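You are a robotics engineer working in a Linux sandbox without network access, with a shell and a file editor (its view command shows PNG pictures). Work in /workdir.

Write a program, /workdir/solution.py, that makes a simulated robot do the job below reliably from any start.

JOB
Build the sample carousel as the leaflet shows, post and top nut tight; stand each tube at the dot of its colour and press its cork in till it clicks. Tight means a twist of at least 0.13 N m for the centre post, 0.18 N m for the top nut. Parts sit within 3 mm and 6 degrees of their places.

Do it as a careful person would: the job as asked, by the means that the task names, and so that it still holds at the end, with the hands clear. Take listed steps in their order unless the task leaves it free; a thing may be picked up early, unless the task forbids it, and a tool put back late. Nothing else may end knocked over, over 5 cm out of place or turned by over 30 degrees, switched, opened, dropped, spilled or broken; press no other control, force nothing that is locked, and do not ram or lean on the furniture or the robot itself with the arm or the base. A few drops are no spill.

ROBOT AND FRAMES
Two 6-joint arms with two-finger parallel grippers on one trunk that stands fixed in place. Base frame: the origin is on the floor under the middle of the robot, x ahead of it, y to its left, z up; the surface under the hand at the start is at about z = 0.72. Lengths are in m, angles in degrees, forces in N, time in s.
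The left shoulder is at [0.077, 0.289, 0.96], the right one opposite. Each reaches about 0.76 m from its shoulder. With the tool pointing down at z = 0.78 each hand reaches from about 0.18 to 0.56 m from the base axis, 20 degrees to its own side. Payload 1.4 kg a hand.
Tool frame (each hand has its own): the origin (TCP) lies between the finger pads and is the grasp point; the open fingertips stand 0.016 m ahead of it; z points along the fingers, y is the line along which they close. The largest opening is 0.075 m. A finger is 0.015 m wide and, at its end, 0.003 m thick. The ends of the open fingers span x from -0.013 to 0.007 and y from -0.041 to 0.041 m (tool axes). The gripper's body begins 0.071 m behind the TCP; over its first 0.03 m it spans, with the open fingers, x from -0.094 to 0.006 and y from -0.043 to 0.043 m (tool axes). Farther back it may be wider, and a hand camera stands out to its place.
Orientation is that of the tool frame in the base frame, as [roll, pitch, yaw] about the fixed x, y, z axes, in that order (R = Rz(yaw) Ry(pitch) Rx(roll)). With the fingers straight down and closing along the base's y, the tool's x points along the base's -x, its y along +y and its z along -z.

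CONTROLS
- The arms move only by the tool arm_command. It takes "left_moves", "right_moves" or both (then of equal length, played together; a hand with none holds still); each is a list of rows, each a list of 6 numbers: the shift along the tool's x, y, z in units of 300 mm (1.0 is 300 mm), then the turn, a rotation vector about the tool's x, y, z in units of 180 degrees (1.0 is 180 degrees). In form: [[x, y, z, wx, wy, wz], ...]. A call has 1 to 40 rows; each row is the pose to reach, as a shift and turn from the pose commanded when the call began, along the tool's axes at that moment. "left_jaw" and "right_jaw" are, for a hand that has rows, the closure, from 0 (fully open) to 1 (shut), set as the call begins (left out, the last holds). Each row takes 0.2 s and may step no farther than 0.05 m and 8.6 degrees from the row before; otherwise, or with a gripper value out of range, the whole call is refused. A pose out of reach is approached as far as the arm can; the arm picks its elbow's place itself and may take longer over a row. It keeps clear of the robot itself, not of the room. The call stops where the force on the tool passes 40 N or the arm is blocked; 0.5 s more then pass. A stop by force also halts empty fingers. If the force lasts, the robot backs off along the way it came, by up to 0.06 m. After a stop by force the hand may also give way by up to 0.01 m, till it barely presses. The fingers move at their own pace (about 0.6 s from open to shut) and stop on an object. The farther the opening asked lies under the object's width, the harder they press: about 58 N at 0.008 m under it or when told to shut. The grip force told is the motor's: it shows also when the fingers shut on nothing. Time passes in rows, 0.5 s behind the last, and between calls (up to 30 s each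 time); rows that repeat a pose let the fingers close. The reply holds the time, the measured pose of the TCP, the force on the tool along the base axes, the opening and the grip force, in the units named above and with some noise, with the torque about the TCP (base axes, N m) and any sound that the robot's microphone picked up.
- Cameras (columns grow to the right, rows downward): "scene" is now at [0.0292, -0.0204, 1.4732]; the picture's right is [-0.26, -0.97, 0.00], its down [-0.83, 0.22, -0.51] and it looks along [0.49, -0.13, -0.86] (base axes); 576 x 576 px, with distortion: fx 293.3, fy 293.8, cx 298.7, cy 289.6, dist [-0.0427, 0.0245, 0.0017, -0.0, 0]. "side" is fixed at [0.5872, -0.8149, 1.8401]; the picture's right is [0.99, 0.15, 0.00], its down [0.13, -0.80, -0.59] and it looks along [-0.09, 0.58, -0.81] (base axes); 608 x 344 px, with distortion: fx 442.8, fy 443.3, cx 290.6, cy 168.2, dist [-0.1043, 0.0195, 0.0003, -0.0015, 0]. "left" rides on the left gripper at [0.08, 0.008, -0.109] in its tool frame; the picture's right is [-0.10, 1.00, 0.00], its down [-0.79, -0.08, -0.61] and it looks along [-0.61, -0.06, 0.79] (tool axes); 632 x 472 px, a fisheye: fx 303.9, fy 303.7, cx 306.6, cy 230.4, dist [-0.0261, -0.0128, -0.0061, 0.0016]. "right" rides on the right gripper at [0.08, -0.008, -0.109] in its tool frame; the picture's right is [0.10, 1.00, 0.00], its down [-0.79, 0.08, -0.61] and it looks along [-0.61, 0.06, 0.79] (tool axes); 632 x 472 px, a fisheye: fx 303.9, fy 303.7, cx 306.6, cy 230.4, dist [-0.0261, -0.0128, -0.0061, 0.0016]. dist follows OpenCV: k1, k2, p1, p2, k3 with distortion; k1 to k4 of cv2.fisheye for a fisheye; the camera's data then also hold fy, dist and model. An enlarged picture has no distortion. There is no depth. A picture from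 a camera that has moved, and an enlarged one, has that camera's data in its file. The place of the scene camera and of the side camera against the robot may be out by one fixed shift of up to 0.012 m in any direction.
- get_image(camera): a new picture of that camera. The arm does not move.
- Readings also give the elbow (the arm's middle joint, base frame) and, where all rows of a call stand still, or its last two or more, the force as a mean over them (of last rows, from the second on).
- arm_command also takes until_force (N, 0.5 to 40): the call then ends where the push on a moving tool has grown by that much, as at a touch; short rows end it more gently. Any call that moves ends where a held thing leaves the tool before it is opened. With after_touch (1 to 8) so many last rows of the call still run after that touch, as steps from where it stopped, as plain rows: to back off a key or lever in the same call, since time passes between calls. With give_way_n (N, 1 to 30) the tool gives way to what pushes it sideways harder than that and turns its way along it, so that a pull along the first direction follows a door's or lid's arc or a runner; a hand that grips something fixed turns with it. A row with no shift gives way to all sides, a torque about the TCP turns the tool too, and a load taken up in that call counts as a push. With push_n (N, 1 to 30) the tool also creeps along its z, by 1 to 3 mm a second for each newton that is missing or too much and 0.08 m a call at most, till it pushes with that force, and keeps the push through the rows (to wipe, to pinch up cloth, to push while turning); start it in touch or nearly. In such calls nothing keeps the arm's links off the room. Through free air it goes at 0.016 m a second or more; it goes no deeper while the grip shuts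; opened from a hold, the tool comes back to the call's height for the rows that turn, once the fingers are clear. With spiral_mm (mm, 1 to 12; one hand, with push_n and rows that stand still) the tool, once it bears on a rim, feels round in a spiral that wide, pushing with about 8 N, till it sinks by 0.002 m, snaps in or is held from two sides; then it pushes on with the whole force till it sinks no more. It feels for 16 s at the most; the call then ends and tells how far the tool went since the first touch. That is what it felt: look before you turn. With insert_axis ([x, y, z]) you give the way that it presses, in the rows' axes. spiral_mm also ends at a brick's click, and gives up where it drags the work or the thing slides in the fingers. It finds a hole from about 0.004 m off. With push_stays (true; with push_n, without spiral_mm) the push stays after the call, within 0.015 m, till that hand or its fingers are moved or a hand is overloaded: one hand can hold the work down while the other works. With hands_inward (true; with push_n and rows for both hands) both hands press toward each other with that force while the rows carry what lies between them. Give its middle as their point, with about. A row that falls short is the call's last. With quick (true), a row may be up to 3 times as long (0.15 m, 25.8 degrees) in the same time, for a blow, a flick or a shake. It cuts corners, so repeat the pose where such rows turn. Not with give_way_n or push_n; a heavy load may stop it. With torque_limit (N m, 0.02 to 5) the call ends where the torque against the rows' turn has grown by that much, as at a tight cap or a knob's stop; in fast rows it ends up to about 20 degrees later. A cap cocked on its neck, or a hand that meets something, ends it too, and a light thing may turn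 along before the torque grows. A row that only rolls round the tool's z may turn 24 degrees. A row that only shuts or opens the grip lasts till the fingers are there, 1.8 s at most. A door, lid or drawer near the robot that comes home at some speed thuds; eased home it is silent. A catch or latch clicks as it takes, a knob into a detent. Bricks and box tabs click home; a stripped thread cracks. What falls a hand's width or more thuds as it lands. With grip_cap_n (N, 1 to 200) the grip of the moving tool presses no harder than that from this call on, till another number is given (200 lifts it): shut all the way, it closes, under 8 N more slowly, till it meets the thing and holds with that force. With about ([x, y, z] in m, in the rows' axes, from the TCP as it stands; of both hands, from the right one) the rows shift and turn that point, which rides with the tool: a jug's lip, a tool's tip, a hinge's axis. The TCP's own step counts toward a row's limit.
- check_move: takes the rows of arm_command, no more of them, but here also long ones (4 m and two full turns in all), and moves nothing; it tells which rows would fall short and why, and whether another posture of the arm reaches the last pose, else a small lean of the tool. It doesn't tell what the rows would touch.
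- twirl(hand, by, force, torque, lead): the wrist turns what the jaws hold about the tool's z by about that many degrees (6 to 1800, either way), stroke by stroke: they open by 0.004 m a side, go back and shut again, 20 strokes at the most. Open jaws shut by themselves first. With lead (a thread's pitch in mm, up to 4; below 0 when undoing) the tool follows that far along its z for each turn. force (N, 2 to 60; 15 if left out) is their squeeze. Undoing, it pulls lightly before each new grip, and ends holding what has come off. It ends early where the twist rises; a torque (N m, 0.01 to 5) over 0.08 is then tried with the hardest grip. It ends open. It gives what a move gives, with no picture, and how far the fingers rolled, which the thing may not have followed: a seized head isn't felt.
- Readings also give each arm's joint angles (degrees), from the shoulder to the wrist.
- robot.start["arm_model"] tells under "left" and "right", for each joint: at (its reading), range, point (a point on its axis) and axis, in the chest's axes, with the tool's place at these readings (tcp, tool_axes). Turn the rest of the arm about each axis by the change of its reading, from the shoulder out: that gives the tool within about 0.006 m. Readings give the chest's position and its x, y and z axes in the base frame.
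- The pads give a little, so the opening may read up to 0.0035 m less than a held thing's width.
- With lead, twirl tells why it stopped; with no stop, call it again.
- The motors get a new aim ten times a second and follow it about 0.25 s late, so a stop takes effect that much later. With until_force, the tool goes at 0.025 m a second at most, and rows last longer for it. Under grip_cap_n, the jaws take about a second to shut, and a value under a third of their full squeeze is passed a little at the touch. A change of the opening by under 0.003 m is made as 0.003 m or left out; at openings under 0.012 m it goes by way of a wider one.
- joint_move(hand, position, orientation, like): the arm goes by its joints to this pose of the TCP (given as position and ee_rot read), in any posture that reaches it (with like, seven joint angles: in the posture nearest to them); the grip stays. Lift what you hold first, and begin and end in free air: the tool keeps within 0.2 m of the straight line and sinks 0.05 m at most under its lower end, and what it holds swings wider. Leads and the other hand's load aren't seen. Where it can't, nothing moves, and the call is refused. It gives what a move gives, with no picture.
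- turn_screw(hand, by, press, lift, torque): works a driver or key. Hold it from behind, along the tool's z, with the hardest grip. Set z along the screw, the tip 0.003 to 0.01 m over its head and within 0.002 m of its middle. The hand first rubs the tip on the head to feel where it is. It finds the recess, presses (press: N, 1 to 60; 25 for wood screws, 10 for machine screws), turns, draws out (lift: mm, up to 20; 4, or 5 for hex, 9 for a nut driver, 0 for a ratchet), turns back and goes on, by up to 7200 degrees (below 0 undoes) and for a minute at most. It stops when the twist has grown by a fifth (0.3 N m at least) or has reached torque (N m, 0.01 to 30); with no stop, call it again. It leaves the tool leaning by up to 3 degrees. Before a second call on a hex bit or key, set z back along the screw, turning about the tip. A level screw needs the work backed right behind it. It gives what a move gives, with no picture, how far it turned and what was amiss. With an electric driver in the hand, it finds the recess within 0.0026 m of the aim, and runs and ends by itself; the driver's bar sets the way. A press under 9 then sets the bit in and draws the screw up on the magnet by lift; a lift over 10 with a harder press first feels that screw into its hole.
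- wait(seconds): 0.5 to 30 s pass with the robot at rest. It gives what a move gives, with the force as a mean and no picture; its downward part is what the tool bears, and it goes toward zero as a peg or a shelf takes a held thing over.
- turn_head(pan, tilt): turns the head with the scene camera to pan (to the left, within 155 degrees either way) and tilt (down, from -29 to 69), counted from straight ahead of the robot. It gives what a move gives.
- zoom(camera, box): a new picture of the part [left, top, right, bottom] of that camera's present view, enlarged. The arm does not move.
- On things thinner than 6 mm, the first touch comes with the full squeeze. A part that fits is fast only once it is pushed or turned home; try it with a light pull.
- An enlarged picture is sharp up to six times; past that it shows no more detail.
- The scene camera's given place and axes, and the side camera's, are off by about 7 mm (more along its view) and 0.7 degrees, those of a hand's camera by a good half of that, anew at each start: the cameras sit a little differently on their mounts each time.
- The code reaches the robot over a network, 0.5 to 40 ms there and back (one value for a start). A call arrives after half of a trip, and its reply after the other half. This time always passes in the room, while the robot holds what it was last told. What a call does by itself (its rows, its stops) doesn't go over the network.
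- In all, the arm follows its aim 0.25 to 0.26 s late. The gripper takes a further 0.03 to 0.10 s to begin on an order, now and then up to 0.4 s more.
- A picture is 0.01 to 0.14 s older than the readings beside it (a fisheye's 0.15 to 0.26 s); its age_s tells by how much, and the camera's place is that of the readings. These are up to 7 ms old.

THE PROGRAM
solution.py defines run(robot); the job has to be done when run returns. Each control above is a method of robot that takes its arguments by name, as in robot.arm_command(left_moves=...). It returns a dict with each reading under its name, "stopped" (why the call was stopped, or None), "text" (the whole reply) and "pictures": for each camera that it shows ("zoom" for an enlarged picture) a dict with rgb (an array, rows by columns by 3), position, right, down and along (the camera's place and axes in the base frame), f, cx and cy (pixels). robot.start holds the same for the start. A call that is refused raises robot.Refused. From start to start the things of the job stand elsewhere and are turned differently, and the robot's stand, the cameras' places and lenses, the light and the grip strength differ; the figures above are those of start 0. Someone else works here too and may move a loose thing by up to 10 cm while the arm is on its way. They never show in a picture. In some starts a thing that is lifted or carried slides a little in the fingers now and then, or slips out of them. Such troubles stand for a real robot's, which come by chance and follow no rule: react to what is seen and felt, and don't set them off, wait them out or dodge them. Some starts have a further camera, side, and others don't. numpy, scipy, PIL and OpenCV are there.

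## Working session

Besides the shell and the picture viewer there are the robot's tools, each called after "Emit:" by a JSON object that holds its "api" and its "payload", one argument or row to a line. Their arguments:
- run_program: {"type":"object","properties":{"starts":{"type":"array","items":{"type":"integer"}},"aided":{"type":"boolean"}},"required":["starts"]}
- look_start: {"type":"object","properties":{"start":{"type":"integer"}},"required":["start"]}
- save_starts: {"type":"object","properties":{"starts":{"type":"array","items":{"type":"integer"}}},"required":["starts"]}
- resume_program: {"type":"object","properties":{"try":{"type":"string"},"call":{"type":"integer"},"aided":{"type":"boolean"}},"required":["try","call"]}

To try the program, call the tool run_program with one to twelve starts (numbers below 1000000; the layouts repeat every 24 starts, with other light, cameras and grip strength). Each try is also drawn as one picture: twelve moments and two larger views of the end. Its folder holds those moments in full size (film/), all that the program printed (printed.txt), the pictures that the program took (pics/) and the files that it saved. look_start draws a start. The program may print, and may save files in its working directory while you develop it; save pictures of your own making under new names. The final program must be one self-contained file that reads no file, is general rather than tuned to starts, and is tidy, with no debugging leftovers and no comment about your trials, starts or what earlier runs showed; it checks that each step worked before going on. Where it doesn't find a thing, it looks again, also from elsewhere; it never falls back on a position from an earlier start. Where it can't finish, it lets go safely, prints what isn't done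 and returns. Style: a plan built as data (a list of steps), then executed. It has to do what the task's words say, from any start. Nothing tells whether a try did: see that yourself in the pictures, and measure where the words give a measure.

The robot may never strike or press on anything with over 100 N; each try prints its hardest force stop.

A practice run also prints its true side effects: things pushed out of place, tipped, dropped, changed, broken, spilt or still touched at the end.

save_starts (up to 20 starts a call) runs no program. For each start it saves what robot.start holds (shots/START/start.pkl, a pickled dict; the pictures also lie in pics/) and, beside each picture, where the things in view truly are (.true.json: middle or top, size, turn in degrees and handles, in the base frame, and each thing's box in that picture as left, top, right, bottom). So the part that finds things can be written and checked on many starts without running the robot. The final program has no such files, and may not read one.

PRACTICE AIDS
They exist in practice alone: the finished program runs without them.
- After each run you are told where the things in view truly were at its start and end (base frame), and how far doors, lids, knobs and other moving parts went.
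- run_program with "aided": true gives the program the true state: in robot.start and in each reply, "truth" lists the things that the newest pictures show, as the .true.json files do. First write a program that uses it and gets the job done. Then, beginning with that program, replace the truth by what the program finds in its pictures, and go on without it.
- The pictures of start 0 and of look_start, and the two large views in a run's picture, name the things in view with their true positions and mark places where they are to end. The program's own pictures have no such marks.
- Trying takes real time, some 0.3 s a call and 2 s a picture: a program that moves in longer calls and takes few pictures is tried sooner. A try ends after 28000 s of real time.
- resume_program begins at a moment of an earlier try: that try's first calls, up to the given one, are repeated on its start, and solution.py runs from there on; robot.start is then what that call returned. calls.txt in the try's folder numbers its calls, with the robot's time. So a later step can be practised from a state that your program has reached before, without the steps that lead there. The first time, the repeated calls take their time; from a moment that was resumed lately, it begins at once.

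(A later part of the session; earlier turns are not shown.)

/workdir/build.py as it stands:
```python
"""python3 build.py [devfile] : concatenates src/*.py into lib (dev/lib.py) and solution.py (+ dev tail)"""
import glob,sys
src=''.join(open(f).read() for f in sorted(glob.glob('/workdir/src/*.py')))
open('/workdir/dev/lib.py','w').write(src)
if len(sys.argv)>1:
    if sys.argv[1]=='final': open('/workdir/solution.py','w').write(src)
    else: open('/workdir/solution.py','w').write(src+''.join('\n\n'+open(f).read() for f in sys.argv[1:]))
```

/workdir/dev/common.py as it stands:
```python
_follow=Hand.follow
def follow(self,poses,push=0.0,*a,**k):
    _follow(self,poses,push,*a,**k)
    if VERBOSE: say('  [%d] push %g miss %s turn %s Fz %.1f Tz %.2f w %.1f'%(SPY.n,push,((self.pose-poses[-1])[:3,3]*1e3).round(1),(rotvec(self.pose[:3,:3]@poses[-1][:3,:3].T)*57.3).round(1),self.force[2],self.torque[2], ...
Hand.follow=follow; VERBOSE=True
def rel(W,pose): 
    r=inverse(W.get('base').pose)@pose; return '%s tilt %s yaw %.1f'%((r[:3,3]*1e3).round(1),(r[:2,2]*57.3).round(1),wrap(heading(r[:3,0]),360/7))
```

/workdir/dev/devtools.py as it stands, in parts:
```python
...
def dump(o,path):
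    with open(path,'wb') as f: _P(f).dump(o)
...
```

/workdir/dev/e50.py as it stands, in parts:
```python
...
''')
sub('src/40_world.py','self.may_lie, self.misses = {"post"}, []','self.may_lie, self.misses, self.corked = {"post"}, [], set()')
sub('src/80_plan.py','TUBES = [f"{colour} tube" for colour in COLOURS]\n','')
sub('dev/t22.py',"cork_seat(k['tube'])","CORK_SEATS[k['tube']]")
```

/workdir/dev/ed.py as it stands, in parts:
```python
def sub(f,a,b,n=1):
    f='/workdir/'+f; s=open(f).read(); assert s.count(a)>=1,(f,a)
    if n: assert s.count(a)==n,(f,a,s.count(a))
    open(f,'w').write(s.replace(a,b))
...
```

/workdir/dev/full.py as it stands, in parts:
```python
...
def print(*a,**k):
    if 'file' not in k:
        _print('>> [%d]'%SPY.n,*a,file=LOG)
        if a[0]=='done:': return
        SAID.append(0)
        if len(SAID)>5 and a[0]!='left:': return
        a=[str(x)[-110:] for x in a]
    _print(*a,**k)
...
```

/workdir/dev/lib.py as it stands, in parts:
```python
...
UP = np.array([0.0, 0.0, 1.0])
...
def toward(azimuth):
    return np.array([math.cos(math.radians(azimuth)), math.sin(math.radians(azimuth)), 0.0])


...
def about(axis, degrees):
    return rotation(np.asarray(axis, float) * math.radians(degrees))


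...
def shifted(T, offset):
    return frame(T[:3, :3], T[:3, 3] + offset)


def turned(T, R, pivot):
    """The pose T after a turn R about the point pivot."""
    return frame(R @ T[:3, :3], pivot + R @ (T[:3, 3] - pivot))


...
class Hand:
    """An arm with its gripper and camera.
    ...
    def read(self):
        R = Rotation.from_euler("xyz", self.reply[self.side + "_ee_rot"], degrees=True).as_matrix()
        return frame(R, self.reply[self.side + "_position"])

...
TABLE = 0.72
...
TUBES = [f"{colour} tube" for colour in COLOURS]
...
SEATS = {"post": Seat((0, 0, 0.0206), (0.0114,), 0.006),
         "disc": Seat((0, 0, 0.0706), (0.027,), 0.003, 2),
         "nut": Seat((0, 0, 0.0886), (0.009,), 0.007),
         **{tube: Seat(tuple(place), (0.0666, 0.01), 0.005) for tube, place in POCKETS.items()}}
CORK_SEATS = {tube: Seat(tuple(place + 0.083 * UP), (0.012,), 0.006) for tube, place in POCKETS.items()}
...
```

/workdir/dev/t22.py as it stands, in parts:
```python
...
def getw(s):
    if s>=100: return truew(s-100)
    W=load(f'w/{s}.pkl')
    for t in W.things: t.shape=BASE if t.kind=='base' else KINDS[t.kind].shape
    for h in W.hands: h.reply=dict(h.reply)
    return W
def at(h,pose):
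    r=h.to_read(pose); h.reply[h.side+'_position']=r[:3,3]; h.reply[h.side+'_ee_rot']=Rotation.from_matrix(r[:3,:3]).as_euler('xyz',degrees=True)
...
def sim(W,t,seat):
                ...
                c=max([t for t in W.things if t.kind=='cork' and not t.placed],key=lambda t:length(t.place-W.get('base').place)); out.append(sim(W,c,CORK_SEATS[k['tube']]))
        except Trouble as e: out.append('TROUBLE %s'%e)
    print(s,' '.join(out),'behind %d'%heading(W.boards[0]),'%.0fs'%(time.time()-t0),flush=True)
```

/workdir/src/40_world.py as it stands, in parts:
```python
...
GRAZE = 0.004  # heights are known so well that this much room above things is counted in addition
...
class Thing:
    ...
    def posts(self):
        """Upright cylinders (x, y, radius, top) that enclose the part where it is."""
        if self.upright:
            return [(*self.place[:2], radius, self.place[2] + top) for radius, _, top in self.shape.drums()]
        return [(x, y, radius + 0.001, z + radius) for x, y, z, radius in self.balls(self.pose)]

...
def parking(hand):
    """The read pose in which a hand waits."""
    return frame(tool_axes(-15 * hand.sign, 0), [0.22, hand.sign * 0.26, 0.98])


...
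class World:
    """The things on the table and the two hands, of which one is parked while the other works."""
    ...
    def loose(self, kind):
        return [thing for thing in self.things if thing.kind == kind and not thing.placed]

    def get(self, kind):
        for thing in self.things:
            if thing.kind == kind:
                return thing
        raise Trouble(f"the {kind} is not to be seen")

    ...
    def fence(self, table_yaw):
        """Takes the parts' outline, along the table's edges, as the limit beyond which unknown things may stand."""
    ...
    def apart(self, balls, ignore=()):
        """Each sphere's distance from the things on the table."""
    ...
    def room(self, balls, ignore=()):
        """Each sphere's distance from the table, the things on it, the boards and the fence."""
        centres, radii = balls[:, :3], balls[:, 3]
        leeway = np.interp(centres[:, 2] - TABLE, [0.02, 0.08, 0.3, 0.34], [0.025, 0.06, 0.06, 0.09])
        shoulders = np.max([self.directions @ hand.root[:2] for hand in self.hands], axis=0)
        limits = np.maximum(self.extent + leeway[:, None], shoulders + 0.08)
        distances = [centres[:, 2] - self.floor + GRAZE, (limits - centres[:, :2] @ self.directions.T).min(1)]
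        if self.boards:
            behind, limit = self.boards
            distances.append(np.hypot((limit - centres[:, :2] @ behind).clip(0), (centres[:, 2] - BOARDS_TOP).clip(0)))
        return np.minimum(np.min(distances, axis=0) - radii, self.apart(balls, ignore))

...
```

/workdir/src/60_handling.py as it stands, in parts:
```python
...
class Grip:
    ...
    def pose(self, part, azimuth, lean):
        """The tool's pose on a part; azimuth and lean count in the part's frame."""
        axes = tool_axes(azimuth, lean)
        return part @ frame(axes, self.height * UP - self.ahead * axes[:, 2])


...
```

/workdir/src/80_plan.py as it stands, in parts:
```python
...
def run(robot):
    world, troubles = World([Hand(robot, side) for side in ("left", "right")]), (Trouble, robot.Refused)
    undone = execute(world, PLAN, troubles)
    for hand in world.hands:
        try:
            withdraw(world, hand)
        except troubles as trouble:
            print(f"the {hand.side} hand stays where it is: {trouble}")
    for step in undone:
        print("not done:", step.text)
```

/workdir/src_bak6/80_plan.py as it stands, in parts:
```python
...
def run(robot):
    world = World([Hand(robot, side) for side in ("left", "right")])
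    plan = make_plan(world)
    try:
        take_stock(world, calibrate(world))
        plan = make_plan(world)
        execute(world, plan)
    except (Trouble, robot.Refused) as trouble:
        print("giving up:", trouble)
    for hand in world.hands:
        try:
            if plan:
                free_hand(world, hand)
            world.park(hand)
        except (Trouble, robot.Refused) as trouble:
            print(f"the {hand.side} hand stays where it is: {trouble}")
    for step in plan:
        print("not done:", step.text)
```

View /workdir/m.png

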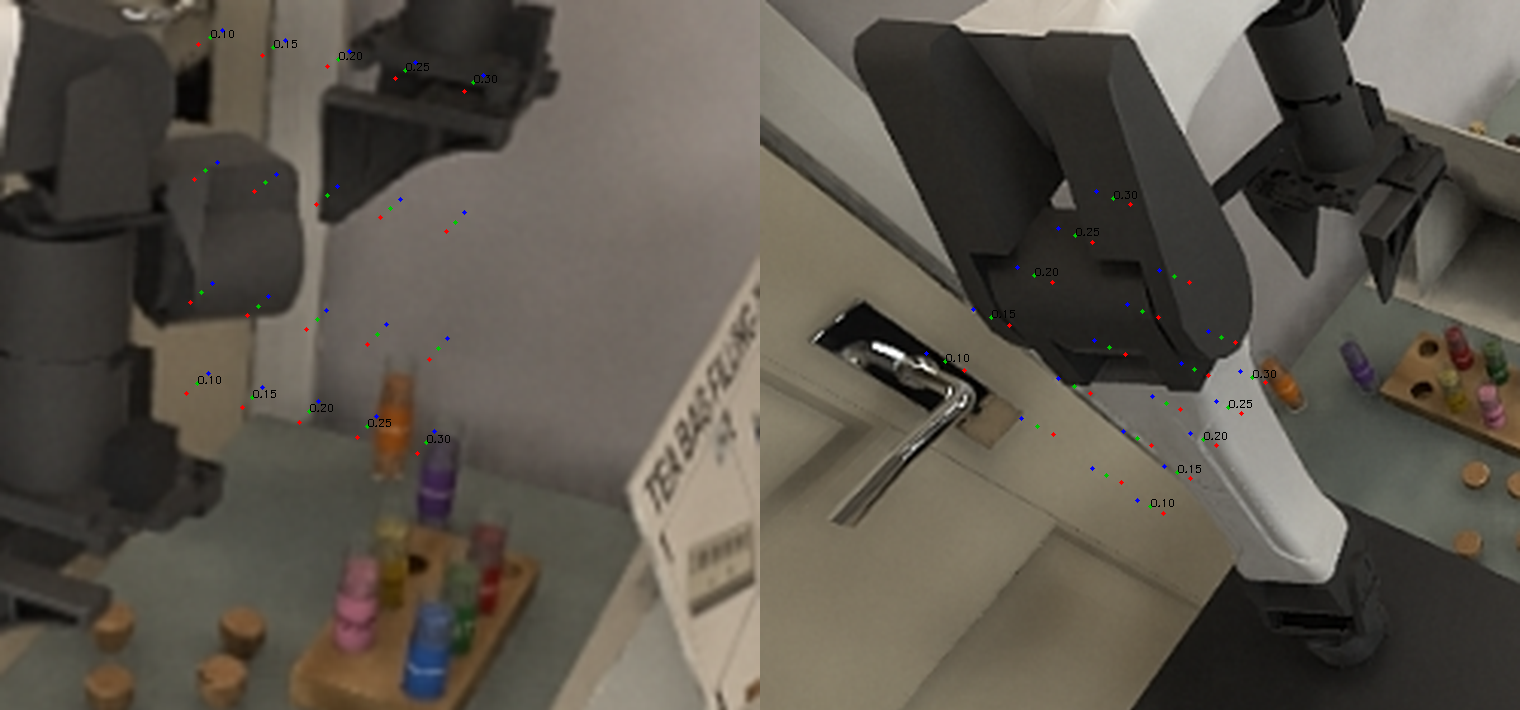

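```bash
cd /workdir; sed -n 868,888p runs/034_start129/dev.log | cut -c1-150; cat dev/ed.py; (cd dev; python3 t22.py $(seq 100 111) > /tmp/p0a.txt 2>&1 & python3 t22.py $(seq 112 123) > /tmp/p0b.txt 2>&1; wait); cat /tmp/p0a.txt /tmp/p0b.txt | cut -c1-330
```

```text
  [899] push 20 miss [-2.6 -0.4 -3.2] turn [ 0.3  0.8 -0.3] Fz 18.4 Tz -0.03 w 28.5
  [901] push 0 miss [ 0.5 -0.3  0.7] turn [ 0.2  0.  -0.4] Fz 1.7 Tz 0.01 w 28.5
 [901] let_go 
  [903] push 0 miss [-2.   0.8 -3.6] turn [0.1 0.6 0.1] Fz -0.6 Tz 0.00 w 41.5
>> [903] done: press a cork into the blue tube
== press yellow tube: call 903, t 1468, real 3398, cpu 206
 [903] pick cork at [229  63 720] axis [ 0. -0.  1.]: right lean 24 az 171 mark 5
  [905] moved left to [204 263 980] off 0.9 mm 0.5 deg F [ 1. -0.  0.] w 41.5 cpu 0.0
  [907] moved right to [231  62 781] off 5.1 mm 0.2 deg F [-0. -0.  1.] w 40.7 cpu 0.1
  [908] fit CORK_recog 0.78 at [227.8  61.1 722.9] moved [-1.3 -1.4  2.8 -0.   0.  -0. ]
  [909] push 0 miss [-1.   1.4 -0.3] turn [0.  0.  0.4] Fz 0.9 Tz 0.01 w 40.7
  [910] push 0 miss [ 0.5 -0.4 -0.2] turn [ 0.2 -0.1 -0. ] Fz 1.5 Tz 0.03 w 40.7
  [911] closed w 28.7 g 37
  [912] push 0 miss [-1.  -2.8 -3.5] turn [-0.7  0.3  0. ] Fz -1.4 Tz -0.03 w 28.7
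  [914] fit CORK_load 0.54 at [227.5  57.8 759.5] moved [-1.2 -0.8  0.3  1.  -0.2  0. ]
  [915] push 0 miss [0.1 0.  0. ] turn [-0.  0.  0.] Fz -0.8 Tz -0.01 w 28.7
  [917] moved right to [322 112 868] off 6.6 mm 0.8 deg F [-1. -1. -0.] w 28.7 cpu 0.1
  [918] fit CORK_load 0.43 at [320.9 117.3 854.4] moved [-0.4  0.1  1.   1.5 13.5 -0.1]
  [918] fit CORK_load 0.40 at [321.1 116.5 854.9] moved [ 0.7 -0.1  0.6 -0.7  0.4 -0. ]
  [919] fit STACK_match 0.73 at [358.3 152.3 721.7] moved [-3.3  0.7  3.4 -0.3 -0.4  0. ]
  [920] push 0 miss [ 2.4 -0.8  0.2] turn [ 0.   0.1 -0.6] Fz -0.1 Tz -0.04 w 28.7
def sub(f,a,b,n=1):
    f='/workdir/'+f; s=open(f).read(); assert s.count(a)>=1,(f,a)
    if n: assert s.count(a)==n,(f,a,s.count(a))
    open(f,'w').write(s.replace(a,b))
def between(f,a,b,new):
    f='/workdir/'+f; s=open(f).read(); i=s.index(a); j=s.index(b,i) if b else len(s); open(f,'w').write(s[:i]+new+s[j:])
100 pos r-110:8~l-40:9>r24:18 [r8 200] dis r0:14 nut r8:18 [r8 200] pur r56:10>r16:13 pin l40:13 yel l48:15>l40:12 blu r56:10>r24:14 gre r56:9>r16:15 red l68:11>r16:15 ora l68:11>r24:12 l40:11 r32:12 r16:14 r40:12 r24:14 r24:14 l32:12 behind -45 30s
101 pos r-40:10>l16:16 [l24 160] dis r24:14 nut l16:15 [l24 140] pin l16:15 yel l32:13 pur l32:13 blu l32:13 gre l40:12 red l60:12>l32:10 ora l72:7>l40:13 l32:13 l32:12 r32:12 l24:14 l24:14 l16:14 l16:13 behind -45 19s
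102 pos r-44:9>r24:18 [r32 140] dis r24:17 nut r24:18 [r40 140] pur r68:10>r40:11 yel l40:13 pin r24:14 ora l40:6 red l72:10>r24:14 gre l32:13 blu l40:12 r40:12 l32:13 r40:12 r24:14 r24:14 r24:14 r24:13 behind 0 14s
103 pos r-44:9>r24:18 [l24 160] dis r16:16 nut r16:15 [l24 140] yel l24:14 pur l40:12 pin l16:15 ora l40:10 red l32:13 blu l24:14 gre l32:13 l32:13 l32:13 l16:14 r16:14 r16:15 r24:14 l24:14 behind 0 13s
104 pos r-92:8~l-52:8>l16:18 [r8 200] dis r-8:16>r0:11 nut l16:17 [r8 200] pin l16:15 pur l32:13 yel l24:14 blu l32:13 gre l32:13 red l40:12 ora l56:12>r32:10 l24:14 l32:13 r40:12 l16:14 r16:14 r16:14 l24:14 behind -45 36s
105 pos r-52:4>r8:18 [r8 200] dis r-16:17>r0:15 nut r0:15 [r8 200] pur r48:10>r16:13 yel r32:13 pin l40:13 blu r40:7 gre l40:12 red r48:10>r16:15 ora l64:11>r16:12 r16:14 r16:12 r16:14 r40:12 r16:14 r16:15 r16:13 behind -45 29s
106 pos r110:8~r60:7>r8:18 [r8 200] dis r8:16 nut r8:18 [r8 200] ora l32:12 pur l32:11 yel r16:15 pin l16:15 red l32:13 gre l32:13 blu l32:13 l24:10 l16:14 l32:13 r16:14 r16:14 r16:14 l24:14 behind 0 51s
107 pos r-68:6~r-52:7>r8:18 [r8 200] dis r8:17 nut r8:18 [r8 200] yel l24:14 pur l32:13 pin l16:15 ora l32:12 gre l24:14 blu l24:14 red l32:13 r32:13 r8:8 l32:13 r16:14 r32:13 r32:13 l40:13 behind 0 41s
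108 pos l-52:7>l24:16 [r8 200] dis r0:7 nut r16:18 [r8 200] pur l40:12 yel l24:14 pin l32:14 blu l40:12 gre l68:10>r16:15 ora l68:10>r32:10 red l68:10>r16:15 l32:13 l40:12 l24:14 r40:12 r16:14 r16:14 l24:14 behind -45 26s
109 room l0:10 pos r-44:9>l0:15 [l8 200] dis l16:16 nut l0:15 [l8 200] pin l16:15 yel l16:15 blu l24:14 gre l24:14 pur l24:14 ora l24:14 red l24:14 l24:14 l-24:12>l40:12 l16:12 l0:8 l16:14 l16:14 l16:13 behind 0 23s
110 pos r32:17 [r32 140] dis r24:17 nut r24:18 [r40 140] pur r52:14>r40:11 yel l40:13 pin l32:13 red l68:10>r24:14 ora l40:6 gre l32:13 blu l40:12 r40:13 l32:13 r40:12 r24:14 r24:14 r16:14 r16:13 behind 0 12s
111 pos r92:9~r60:8>l40:16 [r8 200] dis r8:15 nut r8:18 [r8 200] pur r52:9>r24:13 pin l40:13 ora l72:9>r24:12 blu r40:8 yel l40:13 gre r48:10>r16:15 red l64:7>r16:15 l40:12 r24:12 r16:14 r40:12 r16:14 r16:14 r16:13 behind -45 49s
112 pos r-52:9>r16:18 [r8 200] dis r8:14 nut r16:18 [r8 200] pin l32:13 yel l32:14 pur l40:12 blu l40:12 gre l72:10>r16:15 red l72:10>r16:15 ora l72:10>r32:10 l32:13 l40:12 l24:14 r40:12 r16:14 r16:14 l24:14 behind -45 22s
113 pos r-44:10>r24:18 [r32 140] dis r24:17 nut r24:18 [r40 140] yel l40:13 pin r32:13 pur l40:14>r40:11 red l24:18>r40:12 gre l32:13 ora l40:6 blu l40:12 r40:13 l32:13 r40:12 r24:14 r24:14 r16:14 r24:13 behind 0 15s
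114 pos r-44:9>r16:16 [l24 160] dis r16:16 nut r16:15 [l24 140] pur l40:12 yel l24:14 pin l16:15 ora l32:13 red l32:13 gre l24:14 blu l24:14 l32:13 r32:13 r16:14 l16:14 r16:15 l24:14 r24:14 behind 0 14s
115 pos r24:18 [r32 140] dis r24:17 nut r24:18 [r40 140] yel r24:14 ora l40:6 pin l32:13 pur l64:12>r32:11 red l40:2 gre l32:13 blu l40:12 l40:11 l32:13 r40:12 r24:14 r24:14 r16:14 r16:13 behind 0 12s
116 pos r110:11~l-52:8>l16:18 [l16 160] dis l40:8 nut l16:17 [l24 160] pin l16:15 blu l32:13 yel l32:13 gre l40:13 ora l40:10 red l56:12>r16:15 pur l52:13>r40:10 l32:13 l24:13 r40:12 l16:14 r16:14 l16:14 r24:14 behind -45 39s
117 pos r-92:9~l-40:9>r8:18 [r8 200] dis r0:13 nut r24:18 [r8 200] yel l40:12 pur l60:12>r16:13 pin l40:13 blu r40:10 gre l64:11>l32:14 red l60:13>l40:9 ora l68:11>r24:11 r32:13 r24:12 r16:14 r40:12 r16:14 r16:14 r16:13 behind -45 27s
118 pos r16:16 [r8 200] dis r8:15 nut r8:18 [r8 200] pur r48:10>r16:13 blu r40:2 pin l40:13 yel l40:12 red l68:10>r16:15 gre l64:9>r16:15 ora l72:9>r24:11 r40:12 r24:12 r24:13 r40:12 r16:14 r16:14 r16:13 behind -45 20s
119 pos r84:10~l-52:9>r16:18 [r8 200] dis r8:13 nut r16:15 [r16 170] pin l24:14 yel l24:14 pur l40:12 blu l40:12 gre l40:11 red l72:10>r16:15 ora l72:10>r32:10 l32:13 l40:12 l24:14 r40:12 r16:14 r16:14 l24:14 behind -45 40s
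120 pos l-40:10>r24:18 [r40 140] dis r24:17 nut r24:17 [r40 140] yel l32:13 pur l40:10 pin l24:14 ora l40:8 red l40:6 gre l24:14 blu l32:13 l40:12 r40:12 l32:13 r32:13 l24:14 r16:14 l32:13 behind 0 13s
121 pos r-52:8>r24:18 [r32 140] dis r24:17 nut r32:17 [r40 140] pin r24:14 pur r52:14>r40:11 yel l40:13 ora l40:6 red l72:9>r24:14 gre l32:13 blu l40:12 r40:13 l32:13 r40:12 r24:14 r24:14 r24:14 r24:13 behind 0 23s
122 pos r-52:10>r24:18 [r32 140] dis r24:17 nut r24:18 [r40 140] pur r72:10>r40:11 yel l40:13 pin r32:13 ora l40:6 red l72:10>r24:14 gre l32:13 blu l40:12 r40:12 l32:13 r40:12 r24:14 r24:14 r16:14 r16:13 behind 0 17s
123 pos r-52:5>r8:18 [r8 200] dis r8:16 nut r8:16 [r8 200] pin r24:14 yel l40:12 pur l68:11>r16:13 blu r40:10 gre r52:10>r16:15 red l68:11>r16:15 ora l72:6>r24:11 l40:11 r24:12 r16:14 r40:12 r8:14 r8:14 l32:13 behind -45 26s
```

```bash
cd /workdir; python3 - <<'EOF'
import sys; sys.path.insert(0,'dev')
from ed import *
sub('src/40_world.py','''        """Each sphere's distance from the table, the things on it, the boards and the fence."""''','''        """Each sphere's distance from the table, the things on it, the boards and, counted short, the fence."""''')
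sub('src/40_world.py','''        distances = [centres[:, 2] - self.floor + GRAZE, (limits - centres[:, :2] @ self.directions.T).min(1)]
''','''        fence = (limits - centres[:, :2] @ self.directions.T).min(1)
        distances = [centres[:, 2] - self.floor + GRAZE, radii + 0.4 * (fence - radii)]
''')
sub('src/80_plan.py','''    world, troubles = World([Hand(robot, side) for side in ("left", "right")]), (Trouble, robot.Refused)
''','''    world = World([Hand(robot, side) for side in ("left", "right")])
    troubles = (Trouble, robot.Refused, ValueError)
''')
EOF
python3 build.py; (cd dev; python3 t22.py $(seq 100 111) > /tmp/p1a.txt 2>&1 & python3 t22.py $(seq 112 123) > /tmp/p1b.txt 2>&1; wait); python3 - <<'EOF'
a=(open('/tmp/p0a.txt').read()+open('/tmp/p0b.txt').read()).splitlines(); b=(open('/tmp/p1a.txt').read()+open('/tmp/p1b.txt').read()).splitlines()
for x,y in zip(a,b):
    x=x.split(); y=y.split(); print(x[0],[(p,q) for p,q in zip(x[:-1],y[:-1]) if p!=q],y[-1])
EOF
```

```text
100 [] 31s
101 [] 18s
102 [] 14s
103 [('l40:10', 'l40:8')] 13s
104 [('r-92:8~l-52:8>l16:18', 'r-92:8~l-52:7>l16:18'), ('l56:12>r32:10', 'l60:12>r32:10')] 35s
105 [] 30s
106 [('r8:16', 'r8:15')] 48s
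107 [('l32:12', 'l40:10')] 48s
108 [] 26s
109 [('l24:14', 'l32:13'), ('l-24:12>l40:12', 'l-24:11>l40:12')] 25s
110 [('r32:17', 'r32:16')] 13s
111 [] 54s
112 [] 23s
113 [('l40:14>r40:11', 'l48:13>r40:11')] 13s
114 [('l32:13', 'l40:10')] 13s
115 [('l64:12>r32:11', 'l64:11>r32:11')] 11s
116 [] 38s
117 [('l68:11>r24:11', 'l68:10>r24:11')] 28s
118 [] 20s
119 [] 38s
120 [] 15s
121 [] 27s
122 [] 20s
123 [] 28s
```

```bash
cd /workdir; python3 - <<'EOF'
import sys; sys.path.insert(0,'dev')
from ed import *
sub('src/40_world.py','''        distances = [centres[:, 2] - self.floor + GRAZE, radii + 0.4 * (fence - radii)]
''','''        distances = [centres[:, 2] - self.floor + GRAZE, np.minimum(fence, 0.4 * fence + 0.6 * radii)]
''')
EOF
cat > dev/t87.py <<'EOF'
"""planner under random displacements of one part"""
from t22 import *
seed=int(sys.argv[1]); rng=np.random.default_rng(seed)
for n in range(int(sys.argv[2])):
    s=int(rng.integers(24)); k=['post','disc','nut','cork'][n%4]
    W=getw(100+s); b=W.get('base').place; back=np.r_[W.boards[0],0]; side=np.cross(UP,back)
    for h in W.hands: at(h,parking(h))
    order=['post','disc','nut']+TUBES
    for name in order[:order.index(k) if k in order else None]:
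        t=W.get(name); t.pose=SEATS[name].pose(W); t.placed=True
    cs=W.loose(k); t=cs[rng.integers(len(cs))]; P0=t.pose
    for _ in range(200):
        d=rng.uniform(.05,.1)*toward(rng.uniform(0,360)); t.pose=turned(shifted(P0,d),about(UP,rng.uniform(-20,20)),t.middle*0+P0[:3,3]+d)
        ps=np.array(t.posts()); dep=(ps[:,:2]-b[:2])@back[:2]; lat=(ps[:,:2]-b[:2])@side[:2]
        B=np.c_[ps[:,:2],np.full(len(ps),TABLE+.003),ps[:,2]]
        if W.apart(B,[t]).min()>.006 and (dep+ps[:,2]).max()<.10 and (dep-ps[:,2]).min()>-.2 and lat.min()>-.36 and lat.max()<.45: break
    else: continue
    W.fence(0); where='%s layout %d at %s (dep %.0f lat %.0f) axis %s'%(k,s,(t.place*1e3).round(),dep.mean()*1e3,lat.mean()*1e3,t.pose[:3,2].round(2))
    t0=time.time(); P1=t.pose
    try: r=sim(W,t,SEATS[k] if k!='cork' else CORK_SEATS[TUBES[rng.integers(7)]])
    except Trouble as e: r='TROUBLE %s'%e
    bad=any(x in r for x in ('FAIL','NOWAY','LOOP','TROUBLE'))
    if bad: os.makedirs('stress',exist_ok=True); dump((s,k,cs.index(t),P1),'stress/%d_%d.pkl'%(seed,n))
    print('BAD' if bad else 'ok ',seed,n,where,r,'%.0fs'%(time.time()-t0),flush=True)
EOF
python3 build.py dev/harness.py dev/common.py dev/full.py; rm -rf src_bak14; cp -r src src_bak14; cd dev; nohup nice python3 t87.py 1 400 > /tmp/stress1.txt 2>&1 &
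sleep 45; cat /tmp/stress1.txt
```

```text
ok  1 0 post layout 11 at [ 292. -158.  731.] (dep -70 lat -147) axis [ 0.56 -0.83  0.  ] r68:11~r60:8>l40:16 30s
ok  1 1 disc layout 12 at [ 225. -165.  720.] (dep -95 lat -259) axis [0. 0. 1.] r-16:18>r8:14 2s
ok  1 2 nut layout 23 at [ 286. -232.  720.] (dep -59 lat -211) axis [0. 0. 1.] r8:17 0s
ok  1 3 cork layout 3 at [301.  83. 720.] (dep -174 lat 83) axis [0. 0. 1.] l32:13 1s
BAD 1 4 post layout 5 at [ 385. -338.  731.] (dep 80 lat -205) axis [-0.81 -0.59  0.  ] FAIL 1s
ok  1 5 disc layout 14 at [ 485. -351.  720.] (dep 10 lat -351) axis [0. 0. 1.] r16:16 0s
ok  1 6 nut layout 20 at [ 502. -143.  720.] (dep -16 lat -120) axis [0. 0. 1.] r24:16 0s
ok  1 7 cork layout 21 at [ 421. -206.  720.] (dep -104 lat -156) axis [0. 0. 1.] r40:13 1s
```

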